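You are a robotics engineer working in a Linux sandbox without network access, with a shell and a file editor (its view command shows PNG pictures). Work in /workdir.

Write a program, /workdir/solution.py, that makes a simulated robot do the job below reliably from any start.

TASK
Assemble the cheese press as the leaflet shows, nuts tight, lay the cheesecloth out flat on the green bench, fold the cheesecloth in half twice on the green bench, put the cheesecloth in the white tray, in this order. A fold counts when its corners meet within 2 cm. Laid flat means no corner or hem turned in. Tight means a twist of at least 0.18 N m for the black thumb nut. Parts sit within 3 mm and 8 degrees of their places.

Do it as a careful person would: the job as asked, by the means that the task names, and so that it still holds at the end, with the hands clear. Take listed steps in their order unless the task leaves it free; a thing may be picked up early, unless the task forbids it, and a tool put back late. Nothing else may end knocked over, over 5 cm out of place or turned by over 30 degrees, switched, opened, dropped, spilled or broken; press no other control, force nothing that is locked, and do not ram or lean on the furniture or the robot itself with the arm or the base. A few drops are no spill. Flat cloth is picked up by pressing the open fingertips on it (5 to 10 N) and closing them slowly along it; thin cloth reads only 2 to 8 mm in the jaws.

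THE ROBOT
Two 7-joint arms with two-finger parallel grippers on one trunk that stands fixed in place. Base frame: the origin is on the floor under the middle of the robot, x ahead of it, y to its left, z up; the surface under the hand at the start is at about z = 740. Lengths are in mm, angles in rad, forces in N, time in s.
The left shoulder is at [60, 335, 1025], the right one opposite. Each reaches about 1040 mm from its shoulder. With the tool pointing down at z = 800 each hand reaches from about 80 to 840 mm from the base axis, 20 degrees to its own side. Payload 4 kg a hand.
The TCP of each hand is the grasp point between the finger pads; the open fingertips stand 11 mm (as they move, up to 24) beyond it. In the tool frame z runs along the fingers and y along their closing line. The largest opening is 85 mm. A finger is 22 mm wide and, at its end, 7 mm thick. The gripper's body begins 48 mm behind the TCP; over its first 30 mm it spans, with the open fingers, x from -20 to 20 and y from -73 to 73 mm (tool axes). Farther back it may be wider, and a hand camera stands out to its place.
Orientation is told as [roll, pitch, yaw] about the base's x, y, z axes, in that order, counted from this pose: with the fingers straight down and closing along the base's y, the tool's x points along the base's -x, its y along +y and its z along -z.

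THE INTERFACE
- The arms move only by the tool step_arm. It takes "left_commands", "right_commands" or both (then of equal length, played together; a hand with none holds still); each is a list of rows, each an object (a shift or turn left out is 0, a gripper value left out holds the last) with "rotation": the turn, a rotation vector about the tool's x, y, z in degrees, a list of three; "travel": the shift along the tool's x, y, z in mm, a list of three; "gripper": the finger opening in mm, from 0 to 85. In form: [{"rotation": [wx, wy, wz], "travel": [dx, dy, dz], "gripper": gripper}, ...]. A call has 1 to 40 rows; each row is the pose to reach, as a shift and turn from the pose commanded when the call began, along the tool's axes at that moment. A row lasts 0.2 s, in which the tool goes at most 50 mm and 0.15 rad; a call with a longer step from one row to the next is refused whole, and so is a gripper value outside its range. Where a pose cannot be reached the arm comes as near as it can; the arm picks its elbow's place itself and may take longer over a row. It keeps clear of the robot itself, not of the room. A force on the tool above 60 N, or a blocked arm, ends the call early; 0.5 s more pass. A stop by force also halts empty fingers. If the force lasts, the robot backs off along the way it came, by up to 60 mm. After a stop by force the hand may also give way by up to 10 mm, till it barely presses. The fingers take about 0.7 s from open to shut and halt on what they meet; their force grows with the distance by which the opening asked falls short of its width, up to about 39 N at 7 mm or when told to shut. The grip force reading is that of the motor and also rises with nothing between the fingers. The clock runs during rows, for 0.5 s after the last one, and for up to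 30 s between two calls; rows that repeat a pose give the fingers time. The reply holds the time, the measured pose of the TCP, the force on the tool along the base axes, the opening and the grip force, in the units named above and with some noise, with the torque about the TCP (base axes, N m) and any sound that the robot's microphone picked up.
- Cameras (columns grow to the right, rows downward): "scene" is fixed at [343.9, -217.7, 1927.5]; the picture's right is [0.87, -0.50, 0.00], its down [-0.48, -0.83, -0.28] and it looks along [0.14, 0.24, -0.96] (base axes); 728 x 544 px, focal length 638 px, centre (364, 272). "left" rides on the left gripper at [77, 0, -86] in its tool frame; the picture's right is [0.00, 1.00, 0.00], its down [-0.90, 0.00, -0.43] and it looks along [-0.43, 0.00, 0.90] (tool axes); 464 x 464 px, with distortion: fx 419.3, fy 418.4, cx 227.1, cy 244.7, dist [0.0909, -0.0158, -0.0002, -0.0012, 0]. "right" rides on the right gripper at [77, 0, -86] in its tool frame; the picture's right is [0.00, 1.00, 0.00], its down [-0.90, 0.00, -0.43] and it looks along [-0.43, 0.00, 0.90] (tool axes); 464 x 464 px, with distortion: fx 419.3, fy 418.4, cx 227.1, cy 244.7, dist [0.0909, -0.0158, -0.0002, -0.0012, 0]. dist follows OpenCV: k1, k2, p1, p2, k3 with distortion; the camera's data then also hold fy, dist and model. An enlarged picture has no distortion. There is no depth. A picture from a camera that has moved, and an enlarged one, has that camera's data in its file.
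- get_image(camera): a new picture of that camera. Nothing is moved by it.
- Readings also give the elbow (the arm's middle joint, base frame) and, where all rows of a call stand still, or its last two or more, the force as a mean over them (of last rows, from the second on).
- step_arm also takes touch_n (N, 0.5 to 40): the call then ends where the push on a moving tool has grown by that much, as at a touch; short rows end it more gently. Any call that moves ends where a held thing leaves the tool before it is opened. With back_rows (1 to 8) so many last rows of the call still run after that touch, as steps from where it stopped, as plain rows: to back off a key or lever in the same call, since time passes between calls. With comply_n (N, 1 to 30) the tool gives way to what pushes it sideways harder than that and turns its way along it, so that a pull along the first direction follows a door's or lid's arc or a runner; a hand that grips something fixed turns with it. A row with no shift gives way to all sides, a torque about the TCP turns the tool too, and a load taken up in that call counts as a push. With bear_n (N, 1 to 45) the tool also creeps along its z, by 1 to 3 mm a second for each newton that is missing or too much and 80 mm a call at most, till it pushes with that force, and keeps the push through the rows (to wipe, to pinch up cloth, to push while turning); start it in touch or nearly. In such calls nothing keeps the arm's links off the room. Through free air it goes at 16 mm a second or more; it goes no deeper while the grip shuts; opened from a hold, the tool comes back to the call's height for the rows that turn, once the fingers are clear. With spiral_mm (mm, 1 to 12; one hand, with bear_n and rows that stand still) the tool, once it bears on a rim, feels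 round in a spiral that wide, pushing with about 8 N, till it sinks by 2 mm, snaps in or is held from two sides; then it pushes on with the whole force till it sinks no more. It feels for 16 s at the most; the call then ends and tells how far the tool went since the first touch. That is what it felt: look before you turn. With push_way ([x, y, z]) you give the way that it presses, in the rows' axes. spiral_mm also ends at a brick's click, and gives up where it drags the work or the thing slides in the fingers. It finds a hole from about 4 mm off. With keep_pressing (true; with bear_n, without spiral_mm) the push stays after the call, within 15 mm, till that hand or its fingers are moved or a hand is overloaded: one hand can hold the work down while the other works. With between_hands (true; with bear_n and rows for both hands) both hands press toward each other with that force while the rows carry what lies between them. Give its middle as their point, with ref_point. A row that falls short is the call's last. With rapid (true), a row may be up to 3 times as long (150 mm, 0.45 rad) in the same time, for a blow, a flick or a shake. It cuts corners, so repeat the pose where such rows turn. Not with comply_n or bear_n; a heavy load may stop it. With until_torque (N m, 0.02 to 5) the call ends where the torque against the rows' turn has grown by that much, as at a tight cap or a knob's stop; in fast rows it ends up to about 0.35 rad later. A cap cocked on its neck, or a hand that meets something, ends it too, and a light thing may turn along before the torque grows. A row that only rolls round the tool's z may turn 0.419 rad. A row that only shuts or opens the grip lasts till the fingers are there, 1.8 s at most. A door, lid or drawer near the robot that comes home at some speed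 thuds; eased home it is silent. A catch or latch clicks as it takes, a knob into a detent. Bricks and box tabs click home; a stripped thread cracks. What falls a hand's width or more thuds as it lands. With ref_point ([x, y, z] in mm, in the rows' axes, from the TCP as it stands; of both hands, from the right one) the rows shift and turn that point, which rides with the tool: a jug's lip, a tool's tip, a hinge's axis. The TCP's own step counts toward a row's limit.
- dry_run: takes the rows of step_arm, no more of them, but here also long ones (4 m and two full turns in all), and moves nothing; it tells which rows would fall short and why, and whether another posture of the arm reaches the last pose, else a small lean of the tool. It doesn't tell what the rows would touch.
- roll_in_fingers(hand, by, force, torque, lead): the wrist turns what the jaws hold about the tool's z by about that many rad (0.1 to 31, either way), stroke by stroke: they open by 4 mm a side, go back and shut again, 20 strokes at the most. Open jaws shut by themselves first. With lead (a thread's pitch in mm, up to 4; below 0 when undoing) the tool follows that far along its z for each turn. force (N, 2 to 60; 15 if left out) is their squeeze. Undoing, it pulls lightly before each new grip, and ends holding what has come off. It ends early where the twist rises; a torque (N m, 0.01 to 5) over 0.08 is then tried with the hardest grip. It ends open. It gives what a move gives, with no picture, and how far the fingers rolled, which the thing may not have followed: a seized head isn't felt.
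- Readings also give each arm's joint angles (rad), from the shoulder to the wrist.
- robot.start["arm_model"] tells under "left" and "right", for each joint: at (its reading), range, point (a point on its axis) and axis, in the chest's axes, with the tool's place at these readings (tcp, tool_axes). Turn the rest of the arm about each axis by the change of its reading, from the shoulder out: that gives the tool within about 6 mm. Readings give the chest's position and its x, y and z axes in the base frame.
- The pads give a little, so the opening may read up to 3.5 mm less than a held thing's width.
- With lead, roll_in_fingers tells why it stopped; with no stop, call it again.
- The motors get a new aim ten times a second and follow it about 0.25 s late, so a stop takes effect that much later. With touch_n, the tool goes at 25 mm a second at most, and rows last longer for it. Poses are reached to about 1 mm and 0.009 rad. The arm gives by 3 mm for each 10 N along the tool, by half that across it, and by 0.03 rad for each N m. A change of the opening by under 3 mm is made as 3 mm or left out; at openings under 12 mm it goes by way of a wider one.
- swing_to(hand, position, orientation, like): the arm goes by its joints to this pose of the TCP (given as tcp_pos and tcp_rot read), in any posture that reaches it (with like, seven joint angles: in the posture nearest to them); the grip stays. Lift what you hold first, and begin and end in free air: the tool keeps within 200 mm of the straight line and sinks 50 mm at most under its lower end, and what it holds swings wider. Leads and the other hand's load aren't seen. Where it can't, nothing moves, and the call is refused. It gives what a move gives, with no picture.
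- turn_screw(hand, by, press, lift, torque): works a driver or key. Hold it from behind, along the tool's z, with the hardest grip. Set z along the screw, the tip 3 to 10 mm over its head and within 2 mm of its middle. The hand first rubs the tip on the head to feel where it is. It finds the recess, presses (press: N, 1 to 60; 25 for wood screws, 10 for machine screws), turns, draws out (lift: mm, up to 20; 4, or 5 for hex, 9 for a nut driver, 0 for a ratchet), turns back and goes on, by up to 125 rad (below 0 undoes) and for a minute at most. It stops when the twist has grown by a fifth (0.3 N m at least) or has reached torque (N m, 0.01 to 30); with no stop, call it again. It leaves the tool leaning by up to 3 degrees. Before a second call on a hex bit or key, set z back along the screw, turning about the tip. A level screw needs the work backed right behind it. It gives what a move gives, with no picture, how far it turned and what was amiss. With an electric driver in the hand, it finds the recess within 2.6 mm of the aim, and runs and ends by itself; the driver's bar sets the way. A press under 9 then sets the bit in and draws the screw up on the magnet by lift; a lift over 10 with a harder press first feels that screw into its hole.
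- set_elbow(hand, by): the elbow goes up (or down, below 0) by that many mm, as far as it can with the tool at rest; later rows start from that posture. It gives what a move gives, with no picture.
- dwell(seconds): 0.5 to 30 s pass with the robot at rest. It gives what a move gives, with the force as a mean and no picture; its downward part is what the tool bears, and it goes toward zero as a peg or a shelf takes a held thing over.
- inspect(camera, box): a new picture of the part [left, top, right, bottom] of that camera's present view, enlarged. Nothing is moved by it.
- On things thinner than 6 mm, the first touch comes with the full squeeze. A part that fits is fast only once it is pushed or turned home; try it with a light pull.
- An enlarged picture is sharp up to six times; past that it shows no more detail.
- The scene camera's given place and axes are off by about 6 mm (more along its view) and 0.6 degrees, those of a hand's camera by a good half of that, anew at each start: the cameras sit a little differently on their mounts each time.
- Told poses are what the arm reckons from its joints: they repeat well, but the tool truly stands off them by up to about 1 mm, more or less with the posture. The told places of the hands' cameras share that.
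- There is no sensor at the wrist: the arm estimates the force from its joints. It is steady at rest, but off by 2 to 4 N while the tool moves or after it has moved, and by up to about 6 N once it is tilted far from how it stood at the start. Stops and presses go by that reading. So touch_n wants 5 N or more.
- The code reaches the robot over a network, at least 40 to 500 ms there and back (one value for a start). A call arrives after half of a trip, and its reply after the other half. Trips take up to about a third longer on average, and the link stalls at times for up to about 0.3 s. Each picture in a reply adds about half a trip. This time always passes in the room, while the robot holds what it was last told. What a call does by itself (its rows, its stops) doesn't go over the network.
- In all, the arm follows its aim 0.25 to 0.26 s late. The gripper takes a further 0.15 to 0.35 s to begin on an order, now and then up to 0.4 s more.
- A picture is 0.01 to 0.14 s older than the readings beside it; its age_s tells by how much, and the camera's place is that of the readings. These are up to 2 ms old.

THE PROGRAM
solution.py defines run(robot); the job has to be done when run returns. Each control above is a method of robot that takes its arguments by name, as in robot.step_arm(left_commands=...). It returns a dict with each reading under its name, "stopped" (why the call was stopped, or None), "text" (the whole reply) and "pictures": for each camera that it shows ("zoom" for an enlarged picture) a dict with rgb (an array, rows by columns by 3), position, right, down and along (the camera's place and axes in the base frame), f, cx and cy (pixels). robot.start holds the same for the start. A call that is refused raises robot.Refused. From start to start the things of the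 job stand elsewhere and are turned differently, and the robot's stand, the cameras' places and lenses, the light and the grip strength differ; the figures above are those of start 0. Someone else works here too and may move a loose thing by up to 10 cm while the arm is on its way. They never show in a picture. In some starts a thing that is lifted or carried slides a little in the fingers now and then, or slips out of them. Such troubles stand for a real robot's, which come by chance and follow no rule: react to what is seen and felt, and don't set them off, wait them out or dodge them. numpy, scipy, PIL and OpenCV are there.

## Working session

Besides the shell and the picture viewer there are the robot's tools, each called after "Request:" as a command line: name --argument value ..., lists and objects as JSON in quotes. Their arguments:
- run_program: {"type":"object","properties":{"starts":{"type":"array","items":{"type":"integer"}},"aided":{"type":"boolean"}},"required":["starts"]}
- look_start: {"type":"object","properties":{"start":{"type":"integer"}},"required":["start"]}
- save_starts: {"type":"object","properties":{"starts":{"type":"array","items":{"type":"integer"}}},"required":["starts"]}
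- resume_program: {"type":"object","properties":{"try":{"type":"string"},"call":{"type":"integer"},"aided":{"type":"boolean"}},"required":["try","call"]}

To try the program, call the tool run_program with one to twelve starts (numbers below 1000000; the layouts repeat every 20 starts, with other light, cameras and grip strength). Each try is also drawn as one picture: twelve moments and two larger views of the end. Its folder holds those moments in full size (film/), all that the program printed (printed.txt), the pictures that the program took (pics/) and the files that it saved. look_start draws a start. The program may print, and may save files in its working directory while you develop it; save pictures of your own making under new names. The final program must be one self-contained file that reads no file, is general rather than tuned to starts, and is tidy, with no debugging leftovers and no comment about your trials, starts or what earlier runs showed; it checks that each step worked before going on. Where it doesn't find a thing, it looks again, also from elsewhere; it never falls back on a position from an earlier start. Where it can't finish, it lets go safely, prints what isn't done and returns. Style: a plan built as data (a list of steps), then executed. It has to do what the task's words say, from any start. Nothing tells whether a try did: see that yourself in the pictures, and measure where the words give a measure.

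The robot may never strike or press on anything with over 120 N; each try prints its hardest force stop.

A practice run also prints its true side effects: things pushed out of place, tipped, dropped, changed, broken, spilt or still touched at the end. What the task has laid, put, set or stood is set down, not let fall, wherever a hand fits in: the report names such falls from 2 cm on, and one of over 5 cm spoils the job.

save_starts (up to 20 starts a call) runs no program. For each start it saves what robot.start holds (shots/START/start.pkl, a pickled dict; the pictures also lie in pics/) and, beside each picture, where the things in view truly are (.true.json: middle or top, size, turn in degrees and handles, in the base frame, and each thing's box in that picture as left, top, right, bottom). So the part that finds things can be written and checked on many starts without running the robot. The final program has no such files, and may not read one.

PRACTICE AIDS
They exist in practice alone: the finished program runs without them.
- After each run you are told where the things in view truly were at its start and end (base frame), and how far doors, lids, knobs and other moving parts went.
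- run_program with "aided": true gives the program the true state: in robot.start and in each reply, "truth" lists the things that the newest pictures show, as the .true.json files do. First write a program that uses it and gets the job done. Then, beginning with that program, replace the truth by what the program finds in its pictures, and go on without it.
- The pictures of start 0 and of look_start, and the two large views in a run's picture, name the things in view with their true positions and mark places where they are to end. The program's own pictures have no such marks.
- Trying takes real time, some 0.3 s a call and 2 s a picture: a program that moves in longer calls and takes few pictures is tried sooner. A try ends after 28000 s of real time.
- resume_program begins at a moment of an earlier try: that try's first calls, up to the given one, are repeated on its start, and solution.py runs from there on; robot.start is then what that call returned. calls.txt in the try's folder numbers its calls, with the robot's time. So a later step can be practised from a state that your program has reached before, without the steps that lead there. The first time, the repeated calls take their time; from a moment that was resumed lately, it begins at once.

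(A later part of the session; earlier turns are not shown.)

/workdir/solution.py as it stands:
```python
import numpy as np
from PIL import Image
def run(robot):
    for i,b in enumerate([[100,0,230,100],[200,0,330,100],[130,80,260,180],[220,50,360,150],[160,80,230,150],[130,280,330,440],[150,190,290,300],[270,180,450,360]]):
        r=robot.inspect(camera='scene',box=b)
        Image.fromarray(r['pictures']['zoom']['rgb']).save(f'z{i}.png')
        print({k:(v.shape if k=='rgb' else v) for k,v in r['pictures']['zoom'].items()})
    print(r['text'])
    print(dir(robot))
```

View /workdir/v/z0.png

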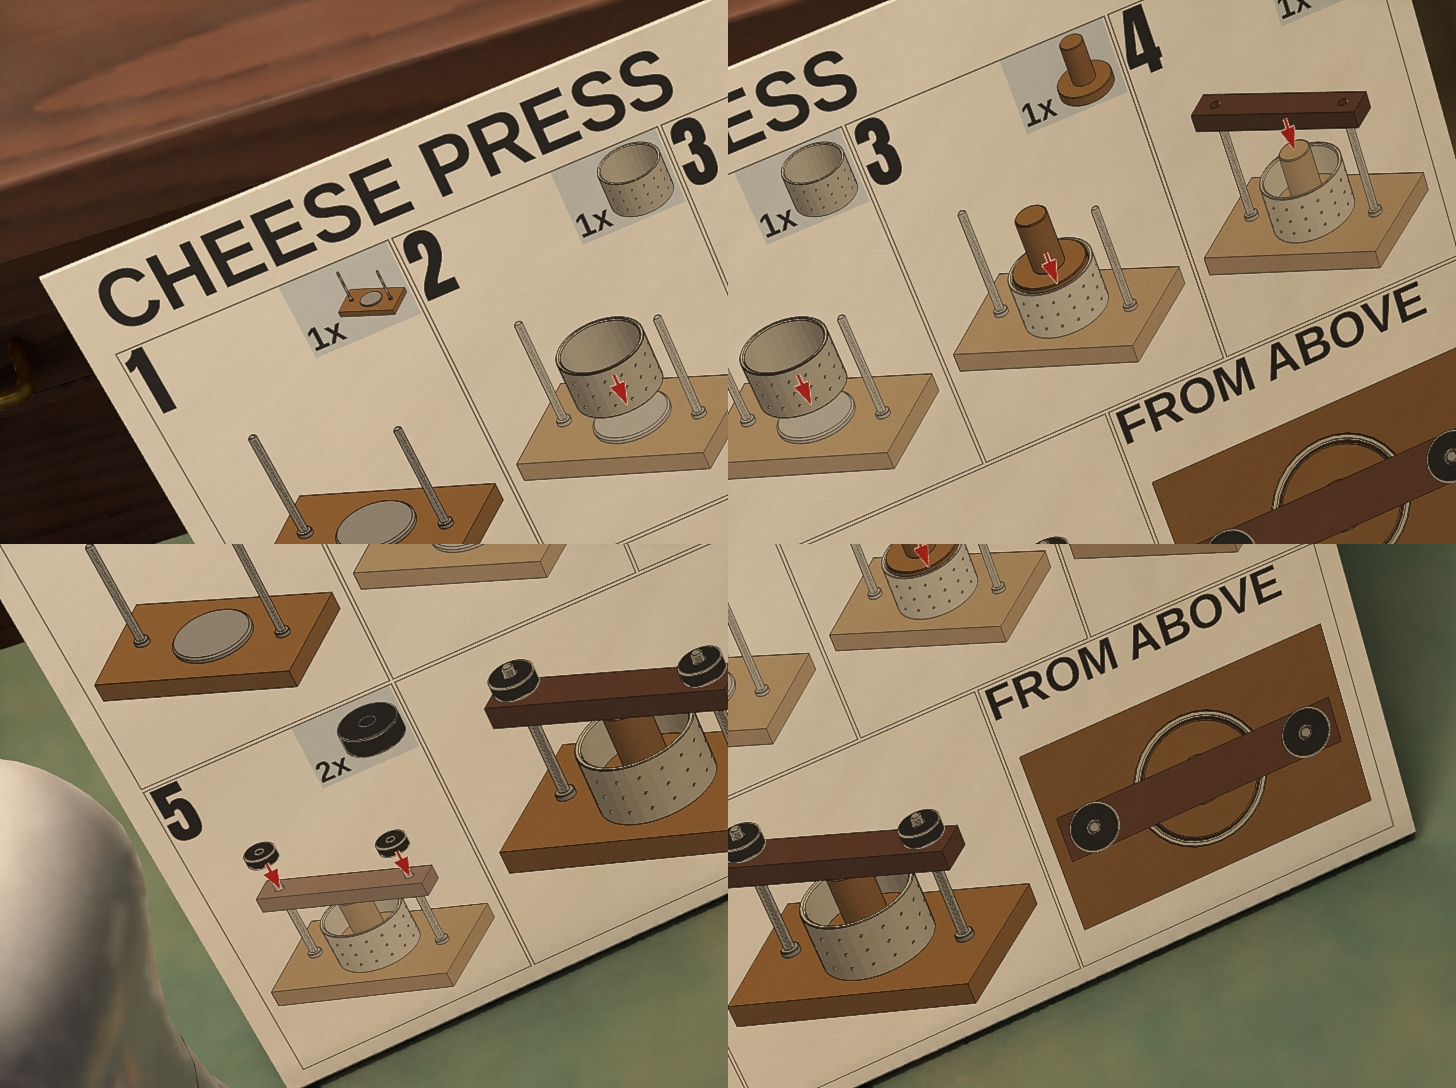

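View /workdir/v/z1.png

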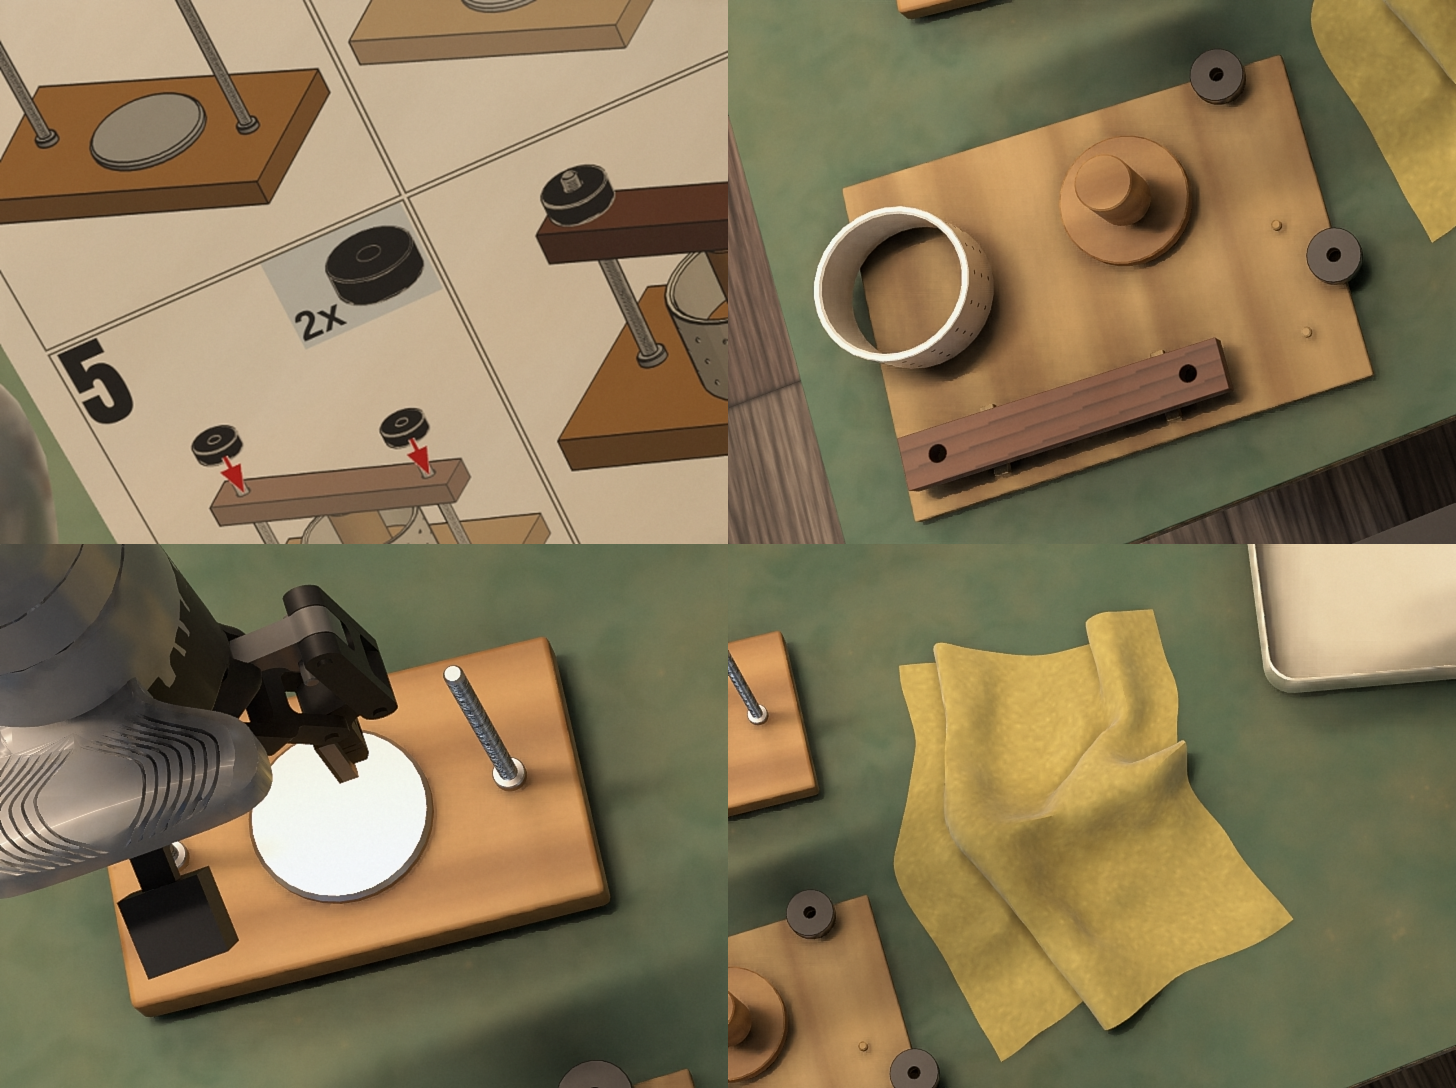

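```bash
mkdir -p /workdir/dev; cd /workdir; cat > dev/base0.py <<'EOF'
import time
import numpy as np
import cv2
from PIL import Image
from scipy.spatial.transform import Rotation as Rot
R0=np.diag([-1.,1,-1])
def rpy(r): return Rot.from_euler('xyz',r).as_matrix()@R0
def down(yaw): return rpy([0,0,yaw])
class Rig:
    def __init__(s,robot):
        s.robot=robot; s.last=robot.start; s.cmd={h:s.pose(h) for h in ('left','right')}
    def pose(s,h): return np.array(s.last[h+'_tcp_pos'],float), rpy(s.last[h+'_tcp_rot'])
    def call(s,name,**k):
        t=time.time(); r=getattr(s.robot,name)(**k)
        if 'left_tcp_pos' in r: s.last=r
        s.dt=time.time()-t
        return r
    def rows(s,h,poses,grip=None):
        p0,Ra=s.cmd[h]; out=[]
        for p,R in poses:
            row={'travel':[float(x) for x in Ra.T@(p-p0)],'rotation':[float(x) for x in Rot.from_matrix(Ra.T@R).as_rotvec(degrees=True)]}
            if grip is not None: row['gripper']=grip
            out.append(row)
        return out
    def move(s,goals,step=45,turn=.13,grip=None,n=1,**k):
        for h,(p,R) in goals.items():
            p0,Ra=s.cmd[h]
            n=max(n,int(np.ceil(np.linalg.norm(np.array(p)-p0)/step)),int(np.ceil(Rot.from_matrix(Ra.T@R).magnitude()/turn)))
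        paths={}
        for h,(p,R) in goals.items():
            p0,Ra=s.cmd[h]; w=Rot.from_matrix(Ra.T@R).as_rotvec()
            paths[h]=[(p0+(np.array(p)-p0)*i/n,Ra@Rot.from_rotvec(w*i/n).as_matrix()) for i in range(1,n+1)]
        for i in range(0,n,40):
            r=s.call('step_arm',**{h+'_commands':s.rows(h,P[i:i+40],grip) for h,P in paths.items()},**k)
            for h,P in paths.items(): s.cmd[h]=P[i:i+40][-1]
            if r['stopped']:
                for h in paths: s.cmd[h]=s.pose(h)
                break
        return r
EOF
cat dev/base0.py > solution.py; cat >> solution.py <<'EOF'
def run(robot):
    g=Rig(robot)
    r=g.move({'left':([250,520,1100],down(0)),'right':([250,-520,1100],down(0))})
    print(g.dt,r['text'],r.keys(),r['pictures'].keys())
    r=g.call('get_image',camera='scene'); print(g.dt,r['text'],r.keys())
    r=g.move({'right':([300,-250,800],down(0))},grip=40); print(g.dt,r['text'])
    r=g.move({'right':([300,-250,735],down(0))},touch_n=6,step=5); print(g.dt,r['text'])
    r=g.call('step_arm',right_commands=[{'travel':[0,0,-20]}]*3); print(g.dt,r['text'])
    r=g.call('dwell',seconds=10); print(g.dt,r['text'])
    r=g.call('dry_run',right_commands=[{'travel':[0,0,-100]},{'travel':[0,0,-100],'rotation':[0,0,-90]},{'travel':[-700,0,-100]}]); print(g.dt,r['text'],r.keys())
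EOF
```

```text
(no output)
```

Request:
run_program --starts '[2]'

```text
start 2: the program ran to its end; ended at 21 s after 7 calls; force stops 0; side effects: none; picture: runs/003_start2/film.png
truly, at the start (base frame, mm): cheese press base middle [597.0, 275.0, 810.0], turned -96.0 degrees; cheese hoop middle [385.0, 418.0, 775.0], turned 34.0 degrees; wooden follower middle [393.0, 289.0, 784.0], turned -93.0 degrees; press bar middle [286.0, 355.0, 766.0], turned -93.0 degrees; black thumb nut middle [317.0, 185.0, 757.0], turned 146.0 degrees; black thumb nut middle [443.0, 214.0, 757.0], turned 1.0 degrees; cheesecloth middle [451.0, 38.0, 749.0], its own corners [[574.0, -84.0, 741.0], [598.0, 100.0, 741.0], [307.0, 129.0, 741.0], [328.0, -90.0, 741.0]], 57% lying open; green bench top [613.0, -120.0, 740.0], turned -90.0 degrees; cloth tray top [566.0, -282.0, 744.0], turned -106.0 degrees; white tray middle [566.0, -282.0, 755.0], turned -106.0 degrees; press parts board middle [354.0, 316.0, 748.0], turned -93.0 degrees; cheese press leaflet middle [893.0, 107.0, 873.0], turned -83.0 degrees
truly, at the end (base frame, mm): cheese press base middle [597.0, 275.0, 810.0], turned -96.0 degrees; cheese hoop middle [385.0, 418.0, 775.0], turned 34.0 degrees; wooden follower middle [393.0, 289.0, 784.0], turned -93.0 degrees; press bar middle [286.0, 355.0, 766.0], turned -93.0 degrees; black thumb nut middle [317.0, 185.0, 757.0], turned 146.0 degrees; black thumb nut middle [443.0, 214.0, 757.0], turned 1.0 degrees; cheesecloth middle [451.0, 38.0, 749.0], its own corners [[574.0, -84.0, 741.0], [598.0, 100.0, 741.0], [307.0, 129.0, 741.0], [328.0, -90.0, 741.0]], 57% lying open; green bench top [613.0, -120.0, 740.0], turned -90.0 degrees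; cloth tray top [566.0, -282.0, 744.0], turned -106.0 degrees; white tray middle [566.0, -282.0, 755.0], turned -106.0 degrees; press parts board middle [354.0, 316.0, 748.0], turned -93.0 degrees
ight_tcp_rot: [-0.002, -0.002, -0.002]
right_ft_force: [0.9, 1.1, 3.3]
right_ft_torque: [0.19, 0.19, 0.0]
right_finger_gap: 38.0
right_grasp_force: 2.9
right_joint angles: [-0.225, 0.702, -0.756, 2.468, 1.332, 0.475, 1.436]
right_elbow: [320.1, -396.9, 1349.0]
right joints allow a turn about the tool's z of: [6.283, -1.745]
chest position: [-0.1, 0.0, 1024.8]
chest axes: [[1.0, 0.0, 0.0], [0.0, 1.0, 0.0], [0.0, 0.0, 1.0]]
stopped in row 9 (right hand): the force on the tool changed by as much as was asked; the commanded pose now lies on the row's line, as far along as the tool got
2.225186586380005 time_s: 10.3
left_tcp_pos: [250.2, 519.6, 1100.0]
left_tcp_rot: [0.0, 0.0, 0.0]
left_ft_force: [-0.1, -1.7, -0.4]
left_mean force: [-0.09, -1.69, -0.32]
left_ft_torque: [0.22, 0.11, 0.06]
left_finger_gap: 85.2
left_grasp_force: 0.1
left_joint angles: [-1.913, 0.742, -2.131, 1.759, 0.625, 1.785, 2.932]
left_elbow: [-47.9, 589.0, 1338.8]
right_tcp_pos: [300.0, -250.2, 782.3]
right_tcp_rot: [0.0, -0.002, -0.002]
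right_ft_force: [0.8, -0.5, 0.1]
right_mean force: [0.49, -0.57, 0.66]
right_ft_torque: [0.22, 0.16, -0.03]
right_finger_gap: 40.0
right_grasp_force: 0.0
right_joint angles: [-0.295, 0.651, -0.845, 2.452, 1.169, 0.517, 1.588]
right_elbow: [298.2, -410.3, 1362.0]
right joints allow a turn about the tool's z of: [6.283, -1.745]
chest position: [-0.1, 0.0, 1024.8]
chest axes: [[1.0, 0.0, 0.0], [0.0, 1.0, 0.0], [0.0, 0.0, 1.0]]
11.56525444984436 time_s: 20.9
left_tcp_pos: [250.2, 519.6, 1100.0]
left_tcp_rot: [0.0, 0.0, 0.0]
left_ft_force: [0.0, -1.6, -0.2]
left_mean force: [-0.11, -1.74, -0.33]
left_ft_torque: [0.2, 0.13, 0.07]
left_finger_gap: 85.2
left_grasp_force: 0.0
left_joint angles: [-1.913, 0.742, -2.131, 1.759, 0.625, 1.785, 2.932]
left_elbow: [-47.9, 589.0, 1338.8]
right_tcp_pos: [299.9, -250.2, 782.3]
right_tcp_rot: [0.0, -0.002, -0.002]
right_ft_force: [0.8, -0.5, 0.2]
right_mean force: [0.79, -0.49, 0.14]
right_ft_torque: [0.23, 0.16, -0.02]
right_finger_gap: 40.0
right_grasp_force: 0.0
right_joint angles: [-0.295, 0.651, -0.845, 2.452, 1.169, 0.517, 1.588]
right_elbow: [298.2, -410.3, 1362.0]
chest position: [-0.1, 0.0, 1024.8]
chest axes: [[1.0, 0.0, 0.0], [0.0, 1.0, 0.0], [0.0, 0.0, 1.0]]
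1.6072313785552979 right hand would fall short: row 3 (row 3: joint 7 at its end (1 is at the shoulder); short by 369.0 mm and 0.82 rad; no clear posture reaches the last pose from here) dict_keys(['stopped', 'text', 'right hand would fall short', 'pictures'])
```

```bash
cd /workdir; cat runs/003_start2/printed.txt | grep -v "^chest\|^left_"; cat runs/003_start2/calls.txt
```

```text
3.880244731903076 time_s: 3.7
right_tcp_pos: [249.2, -520.3, 1100.3]
right_tcp_rot: [0.004, -0.004, 0.0]
right_ft_force: [1.6, -0.1, 0.8]
right_ft_torque: [0.12, 0.42, -0.16]
right_finger_gap: 85.2
right_grasp_force: 0.0
right_joint angles: [-1.897, 0.766, -2.15, 1.759, 0.637, 1.806, 2.904]
right_elbow: [-46.9, -598.1, 1332.0]
left joints allow a turn about the tool's z of: [0.349, -6.283]
right joints allow a turn about the tool's z of: [6.283, -0.349]
1.2218332290649414 taken dict_keys(['stopped', 'text', 'taken', 'pictures'])
3.73665452003479 time_s: 6.7
right_tcp_pos: [299.5, -249.7, 799.8]
right_tcp_rot: [-0.004, 0.0, -0.002]
right_ft_force: [1.4, -1.4, 0.7]
right_ft_torque: [0.17, 0.03, -0.03]
right_finger_gap: 40.4
right_grasp_force: 0.0
right_joint angles: [-0.367, 0.621, -0.948, 2.433, 1.049, 0.579, 1.689]
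right_elbow: [282.1, -423.9, 1369.9]
right joints allow a turn about the tool's z of: [6.283, -1.745]
2.819009304046631 time_s: 9.1
right_tcp_pos: [299.3, -250.2, 762.4]
right_tcp_rot: [-0.002, -0.002, -0.002]
right_ft_force: [0.9, 1.1, 3.3]
right_ft_torque: [0.19, 0.19, 0.0]
right_finger_gap: 38.0
right_grasp_force: 2.9
right_joint angles: [-0.225, 0.702, -0.756, 2.468, 1.332, 0.475, 1.436]
right_elbow: [320.1, -396.9, 1349.0]
right joints allow a turn about the tool's z of: [6.283, -1.745]
stopped in row 9 (right hand): the force on the tool changed by as much as was asked; the commanded pose now lies on the row's line, as far along as the tool got
2.225186586380005 time_s: 10.3
right_tcp_pos: [300.0, -250.2, 782.3]
right_tcp_rot: [0.0, -0.002, -0.002]
right_ft_force: [0.8, -0.5, 0.1]
right_mean force: [0.49, -0.57, 0.66]
right_ft_torque: [0.22, 0.16, -0.03]
right_finger_gap: 40.0
right_grasp_force: 0.0
right_joint angles: [-0.295, 0.651, -0.845, 2.452, 1.169, 0.517, 1.588]
right_elbow: [298.2, -410.3, 1362.0]
right joints allow a turn about the tool's z of: [6.283, -1.745]
11.56525444984436 time_s: 20.9
right_tcp_pos: [299.9, -250.2, 782.3]
right_tcp_rot: [0.0, -0.002, -0.002]
right_ft_force: [0.8, -0.5, 0.2]
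right_mean force: [0.79, -0.49, 0.14]
right_ft_torque: [0.23, 0.16, -0.02]
right_finger_gap: 40.0
right_grasp_force: 0.0
right_joint angles: [-0.295, 0.651, -0.845, 2.452, 1.169, 0.517, 1.588]
right_elbow: [298.2, -410.3, 1362.0]
1.6072313785552979 right hand would fall short: row 3 (row 3: joint 7 at its end (1 is at the shoulder); short by 369.0 mm and 0.82 rad; no clear posture reaches the last pose from here) dict_keys(['stopped', 'text', 'right hand would fall short', 'pictures'])
1 3.7 s step_arm
2 3.8 s get_image
3 6.7 s step_arm
4 9.1 s step_arm
5 10.3 s step_arm
6 20.9 s dwell
7 20.9 s dry_run
```

```bash
cd /workdir; ls runs/003_start2/pics; python3 -c "
import pickle, numpy as np
from PIL import Image
ims=[pickle.load(open(f'shots/{i}/start.pkl','rb'))['pictures']['left']['rgb'] for i in range(8,20)]
Image.fromarray(np.vstack([np.hstack(ims[4*k:4*k+4]) for k in range(3)])).resize((1600,1200)).save(f'v/left.png')
"
```

```text
000_left.json
000_left.png
000_right.json
000_right.png
000_scene.json
000_scene.png
002_scene.json
002_scene.png
```

View /workdir/runs/003_start2/film.png

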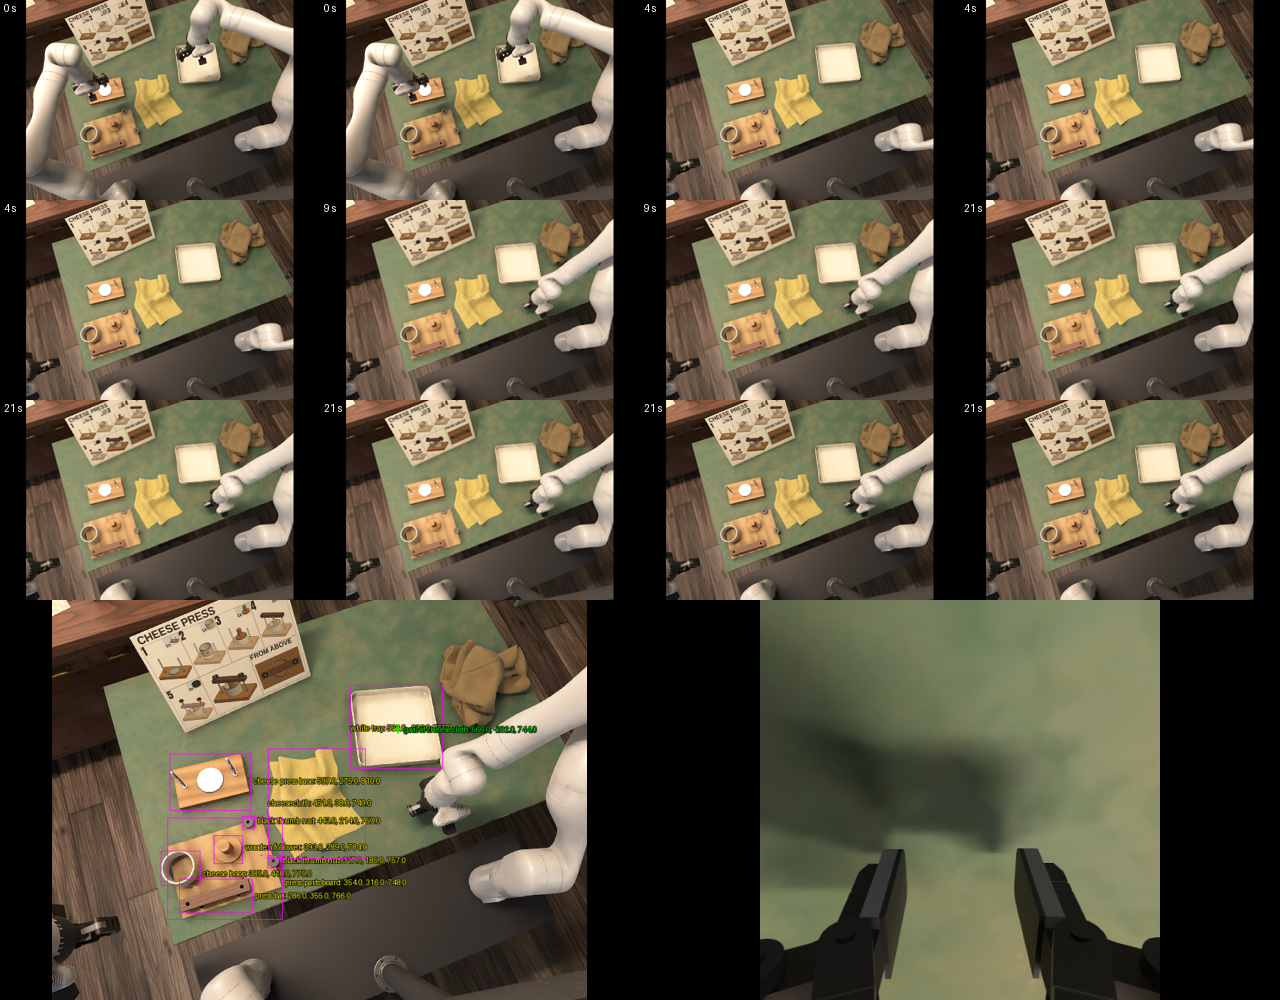

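View /workdir/v/left.png

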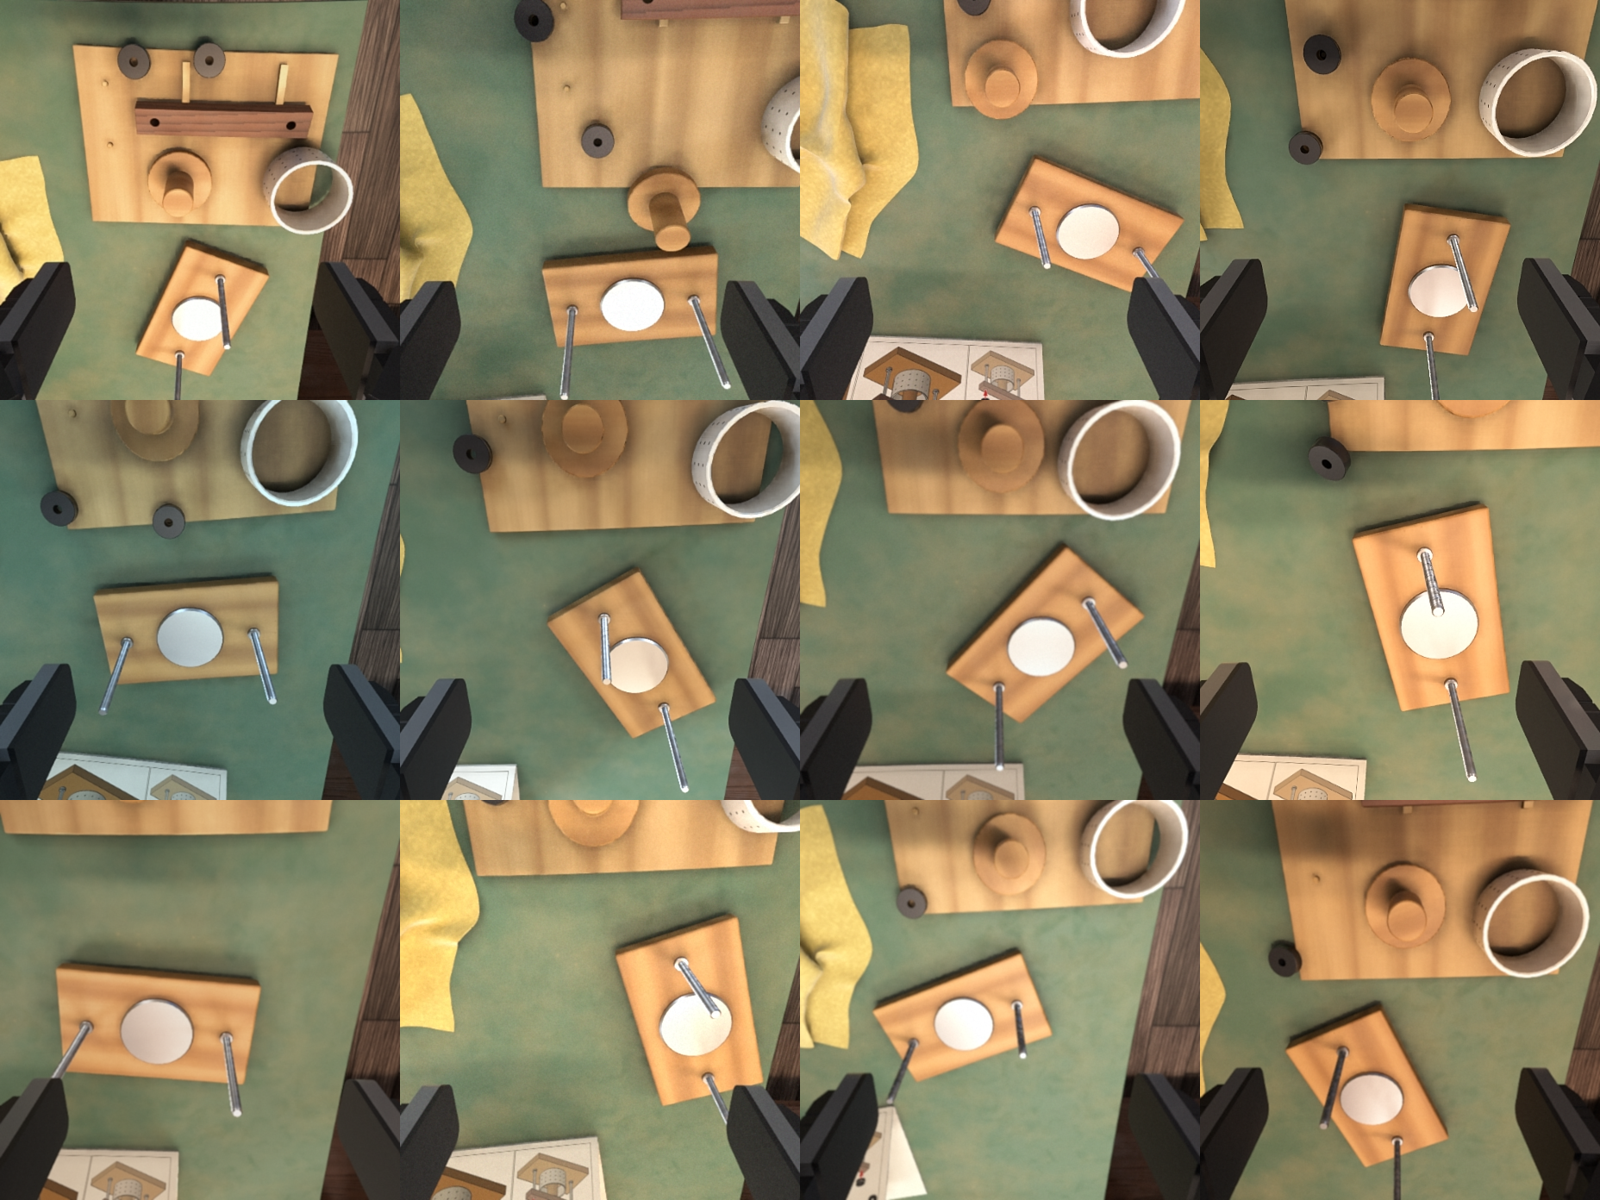

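```bash
cd /workdir; cat dev/base0.py > solution.py; cat >> solution.py <<'EOF'
import pickle
def proj(c,P):
    d=np.asarray(P,float)-c['position']; z=d@c['along']
    return np.stack([c['cx']+c['f']*(d@c['right'])/z,c['cy']+c['f']*(d@c['down'])/z],-1)
def run(robot):
    g=Rig(robot); D={}
    r=g.move({'left':([250,520,1100],down(0)),'right':([250,-520,1100],down(0))})
    r=g.call('get_image',camera='scene'); sc=r['pictures']['scene']; D['scene']=sc
    T=r['truth']
    if isinstance(T,dict): T=T.get('scene',T)
    if isinstance(T,dict): T=T['things']
    D['truth']=T
    th=lambda n:[t for t in T if t['name']==n]
    def zoom(name,c,half):
        P=np.array([[c[0]+a*half,c[1]+b*half,760] for a in(-1,1) for b in(-1,1)]); u=proj(sc,P)
        box=np.clip([*u.min(0),*u.max(0)],0,[728,544,728,544])
        D[name]=g.call('inspect',camera='scene',box=[int(x) for x in box])['pictures']['zoom']
    zoom('zboard',th('press parts board')[0]['centre'],170)
    zoom('zbase',th('cheese press base')[0]['centre'],110)
    zoom('zcloth',th('cheesecloth')[0]['centre'],190)
    def look(name,h,target,yaw,height,back=0):
        R=down(yaw); p=np.array([target[0],target[1],height])+R[:,0]*back
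        r=g.move({h:(p,R)},n=2)
        r=g.call('step_arm',**{h+'_commands':[{}]})
        pic=g.call('get_image',camera=h)['pictures'][h]; pic['tool']=g.pose(h); pic['q']=r[h+'_joint angles']; D[name]=pic
        if np.linalg.norm(g.pose(h)[0]-p)>2: print('short',name,p,g.pose(h)[0])
    bo=th('press parts board')[0]['centre']; b=th('cheese press base')[0]['centre']
    look('board','left',bo,0,1050,80)
    for i,t in enumerate([th(n)[0] for n in('press bar','cheese hoop','wooden follower')]+th('black thumb nut')):
        look(f'part{i}','left',t['centre'],0,900,-10 if i==0 else 20)
    for i,y in enumerate((0,np.pi/2,np.pi)):
        look(f'base{i}','left',b,y,960,40)
    look('cloth','right',th('cheesecloth')[0]['centre'],0,1080,90)
    pickle.dump(D,open('data.pkl','wb'))
EOF
```

```text
(no output)
```

Request:
run_program --starts '[20,25]' --aided true

```text
start 20: the program crashed; ended at 5 s after 2 calls; force stops 0; side effects: none; picture: runs/004_start20/film.png
truly, at the start (base frame, mm): cheese press base middle [691.0, 265.0, 810.0], turned 153.0 degrees; cheese hoop middle [528.0, 439.0, 774.0], turned -159.0 degrees; wooden follower middle [490.0, 300.0, 784.0], turned -90.0 degrees; press bar middle [380.0, 360.0, 766.0], turned -90.0 degrees; black thumb nut middle [342.0, 231.0, 753.0], turned 102.0 degrees; black thumb nut middle [532.0, 227.0, 757.0], turned 11.0 degrees; cheesecloth middle [504.0, -19.0, 748.0], its own corners [[641.0, -134.0, 741.0], [645.0, 66.0, 741.0], [355.0, 63.0, 741.0], [389.0, -156.0, 742.0]], 61% lying open; green bench top [713.0, -120.0, 740.0], turned -90.0 degrees; cloth tray top [678.0, -311.0, 744.0], turned -81.0 degrees; press parts board middle [450.0, 325.0, 748.0], turned -90.0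 degrees; white tray middle [678.0, -311.0, 755.0], turned -81.0 degrees
truly, at the end (base frame, mm): cheese press base middle [691.0, 265.0, 810.0], turned 153.0 degrees; cheese hoop middle [528.0, 439.0, 774.0], turned -159.0 degrees; wooden follower middle [490.0, 300.0, 784.0], turned -90.0 degrees; press bar middle [380.0, 360.0, 766.0], turned -90.0 degrees; black thumb nut middle [342.0, 231.0, 753.0], turned 102.0 degrees; black thumb nut middle [532.0, 227.0, 757.0], turned 11.0 degrees; cheesecloth middle [504.0, -19.0, 748.0], its own corners [[641.0, -134.0, 741.0], [645.0, 66.0, 741.0], [355.0, 63.0, 741.0], [389.0, -156.0, 742.0]], 61% lying open; green bench top [713.0, -120.0, 740.0], turned -90.0 degrees; cloth tray top [678.0, -311.0, 744.0], turned -81.0 degrees
Traceback (most recent call last):
  File "solution.py", line 57, in run
    zoom('zboard',th('press parts board')[0]['centre'],170)
                  ~~~~~~~~~~~~~~~~~~~~~~~^^^
IndexError: list index out of range

start 25: the program ran to its end; ended at 33 s after 35 calls; force stops 0; side effects: none; picture: runs/004_start25/film.png
truly, at the start (base frame, mm): cheese press base middle [585.0, 391.0, 810.0], turned 58.0 degrees; cheese hoop middle [376.0, 476.0, 775.0], turned -125.0 degrees; wooden follower middle [365.0, 340.0, 784.0], turned -63.0 degrees; press bar middle [250.0, 421.0, 755.0], turned 87.0 degrees; black thumb nut middle [412.0, 258.0, 757.0], turned -5.0 degrees; black thumb nut middle [280.0, 274.0, 758.0], turned 130.0 degrees; cheesecloth middle [446.0, 37.0, 751.0], its own corners [[536.0, -100.0, 741.0], [606.0, 76.0, 741.0], [325.0, 157.0, 741.0], [305.0, -64.0, 741.0]], 57% lying open; green bench top [613.0, -70.0, 740.0], turned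 -90.0 degrees; cloth tray top [532.0, -245.0, 744.0], turned -118.0 degrees; white tray middle [532.0, -245.0, 755.0], turned -118.0 degrees; press parts board middle [359.0, 368.0, 748.0], turned -90.0 degrees; cheese press leaflet middle [880.0, 5.0, 873.0], turned -87.0 degrees
truly, at the end (base frame, mm): cheese press base middle [585.0, 391.0, 810.0], turned 58.0 degrees; cheese hoop middle [376.0, 476.0, 775.0], turned -125.0 degrees; wooden follower middle [365.0, 340.0, 784.0], turned -63.0 degrees; press bar middle [250.0, 421.0, 755.0], turned 87.0 degrees; black thumb nut middle [412.0, 258.0, 757.0], turned -5.0 degrees; black thumb nut middle [280.0, 274.0, 758.0], turned 130.0 degrees; cheesecloth middle [446.0, 37.0, 751.0], its own corners [[536.0, -100.0, 741.0], [606.0, 76.0, 741.0], [325.0, 157.0, 741.0], [305.0, -64.0, 741.0]], 57% lying open; green bench top [613.0, -70.0, 740.0], turned -90.0 degrees; cloth tray top [532.0, -245.0, 744.0], turned -118.0 degrees; press parts board middle [359.0, 368.0, 748.0], turned -90.0 degrees
short base1 [585. 351. 960.] [567.7 367.8 959.8]
short base2 [625. 391. 960.] [567.4 368.7 959.9]
short cloth [ 356.   37. 1080.] [ 352.4   16.3 1080.7]
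```

```bash
cd /workdir; ls runs; cat runs/*_start20/printed.txt runs/*_start25/printed.txt
```

```text
002_start2
003_start2
004_start20
004_start25
Traceback (most recent call last):
  File "solution.py", line 57, in run
    zoom('zboard',th('press parts board')[0]['centre'],170)
                  ~~~~~~~~~~~~~~~~~~~~~~~^^^
IndexError: list index out of range
short base1 [585. 351. 960.] [567.7 367.8 959.8]
short base2 [625. 391. 960.] [567.4 368.7 959.9]
short cloth [ 356.   37. 1080.] [ 352.4   16.3 1080.7]
```

```bash
cd /workdir; cat runs/004_start25/calls.txt | tr '\n' ';'; python3 -c "
import pickle, numpy as np
from PIL import Image
from scipy.spatial.transform import Rotation as Rot
D=pickle.load(open('runs/004_start25/data.pkl','rb'))
ims=[]
for k,v in D.items():
    if isinstance(v,dict) and 'tool' in v:
        print(k,v['tool'][0],Rot.from_matrix(v['tool'][1]@np.diag([-1,1,-1])).as_euler('xyz').round(2),v['q']); ims.append(v['rgb'])
ims+=[ims[0]*0]*2
Image.fromarray(np.vstack([np.hstack(ims[4*k:4*k+4]) for k in range(3)])).resize((1600,1200)).save(f'v/left.png')
"; ls -la --time-style=full-iso runs/004_start20 runs/004_start25 | grep -v pics
```

```text
1 4.7 s step_arm;2 4.8 s get_image;3 4.9 s inspect;4 5.0 s inspect;5 5.1 s inspect;6 6.9 s step_arm;7 7.6 s step_arm;8 7.7 s get_image;9 9.3 s step_arm;10 10.1 s step_arm;11 10.1 s get_image;12 11.3 s step_arm;13 12.1 s step_arm;14 12.2 s get_image;15 13.6 s step_arm;16 14.4 s step_arm;17 14.4 s get_image;18 15.7 s step_arm;19 16.4 s step_arm;20 16.5 s get_image;21 18.4 s step_arm;22 19.2 s step_arm;23 19.3 s get_image;24 21.8 s step_arm;25 22.5 s step_arm;26 22.6 s get_image;27 25.3 s step_arm;28 26.1 s step_arm;29 26.1 s get_image;30 27.0 s step_arm;31 27.7 s step_arm;32 27.8 s get_image;33 31.8 s step_arm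;34 32.6 s step_arm;35 32.6 s get_image;board [ 278.8  367.6 1049.7] [0. 0. 0.] [0.169, -0.215, 0.269, 2.028, 0.058, 1.321, -3.063]
part0 [260.1 421.2 900.1] [0. 0. 0.] [0.03, 0.017, 0.476, 2.403, -0.012, 0.723, -2.688]
part1 [356.1 476.  899.9] [-0.  0.  0.] [-0.065, 0.271, 0.49, 2.11, -0.178, 0.799, -2.478]
part2 [345.  339.8 900. ] [0. 0. 0.] [0.316, 0.169, 0.408, 2.234, -0.099, 0.754, -2.983]
part3 [392.5 257.8 900.1] [-0.  0.  0.] [0.735, 0.312, 0.663, 2.086, -0.262, 0.826, -3.06]
part4 [259.8 273.6 899.6] [0. 0. 0.] [1.927, 0.173, 1.878, 2.449, -0.241, 0.759, -3.011]
base0 [544.8 390.9 960.2] [-0.  0.  0.] [0.487, 0.67, 1.073, 1.51, -0.6, 1.321, -2.496]
base1 [567.7 367.8 959.8] [-0.   -0.    0.93] [0.55, 1.306, 2.035, 1.442, -1.342, 2.047, -3.061]
base2 [567.4 368.7 959.9] [-0.   -0.    0.93] [0.548, 1.306, 2.035, 1.442, -1.342, 2.047, -3.058]
cloth [ 352.4   16.3 1080.7] [0. 0. 0.] [-1.737, -0.466, -2.173, 1.312, -0.382, 1.552, 2.66]
runs/004_start20:
total 1048
drwxr-xr-x 4 agent agent    4096 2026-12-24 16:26:46.996491430 +0000 .
drwxr-xr-x 6 agent agent    4096 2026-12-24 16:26:32.068492101 +0000 ..
-rw-r--r-- 1 agent agent      35 1970-01-01 00:00:00.000000000 +0000 calls.txt
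drwxr-xr-x 2 agent agent    4096 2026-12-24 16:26:46.992491431 +0000 film
-rw-r--r-- 1 agent agent 1044290 1970-01-01 00:00:00.000000000 +0000 film.png
-rw-r--r-- 1 agent agent     431 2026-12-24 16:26:38.156491827 +0000 printed.txt
-rw-r--r-- 1 agent agent    3650 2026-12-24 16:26:31.127944863 +0000 solution.py

runs/004_start25:
total 12168
drwxr-xr-x 4 agent agent     4096 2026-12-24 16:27:41.188488997 +0000 .
drwxr-xr-x 6 agent agent     4096 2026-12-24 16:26:32.068492101 +0000 ..
-rw-r--r-- 1 agent agent      655 1970-01-01 00:00:00.000000000 +0000 calls.txt
-rw-r--r-- 1 agent agent 11221529 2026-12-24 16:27:32.156489402 +0000 data.pkl
drwxr-xr-x 2 agent agent     4096 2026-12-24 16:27:41.176488997 +0000 film
-rw-r--r-- 1 agent agent  1207939 1970-01-01 00:00:00.000000000 +0000 film.png
-rw-r--r-- 1 agent agent      153 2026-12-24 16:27:32.144489403 +0000 printed.txt
-rw-r--r-- 1 agent agent     3650 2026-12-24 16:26:32.075127344 +0000 solution.py
```

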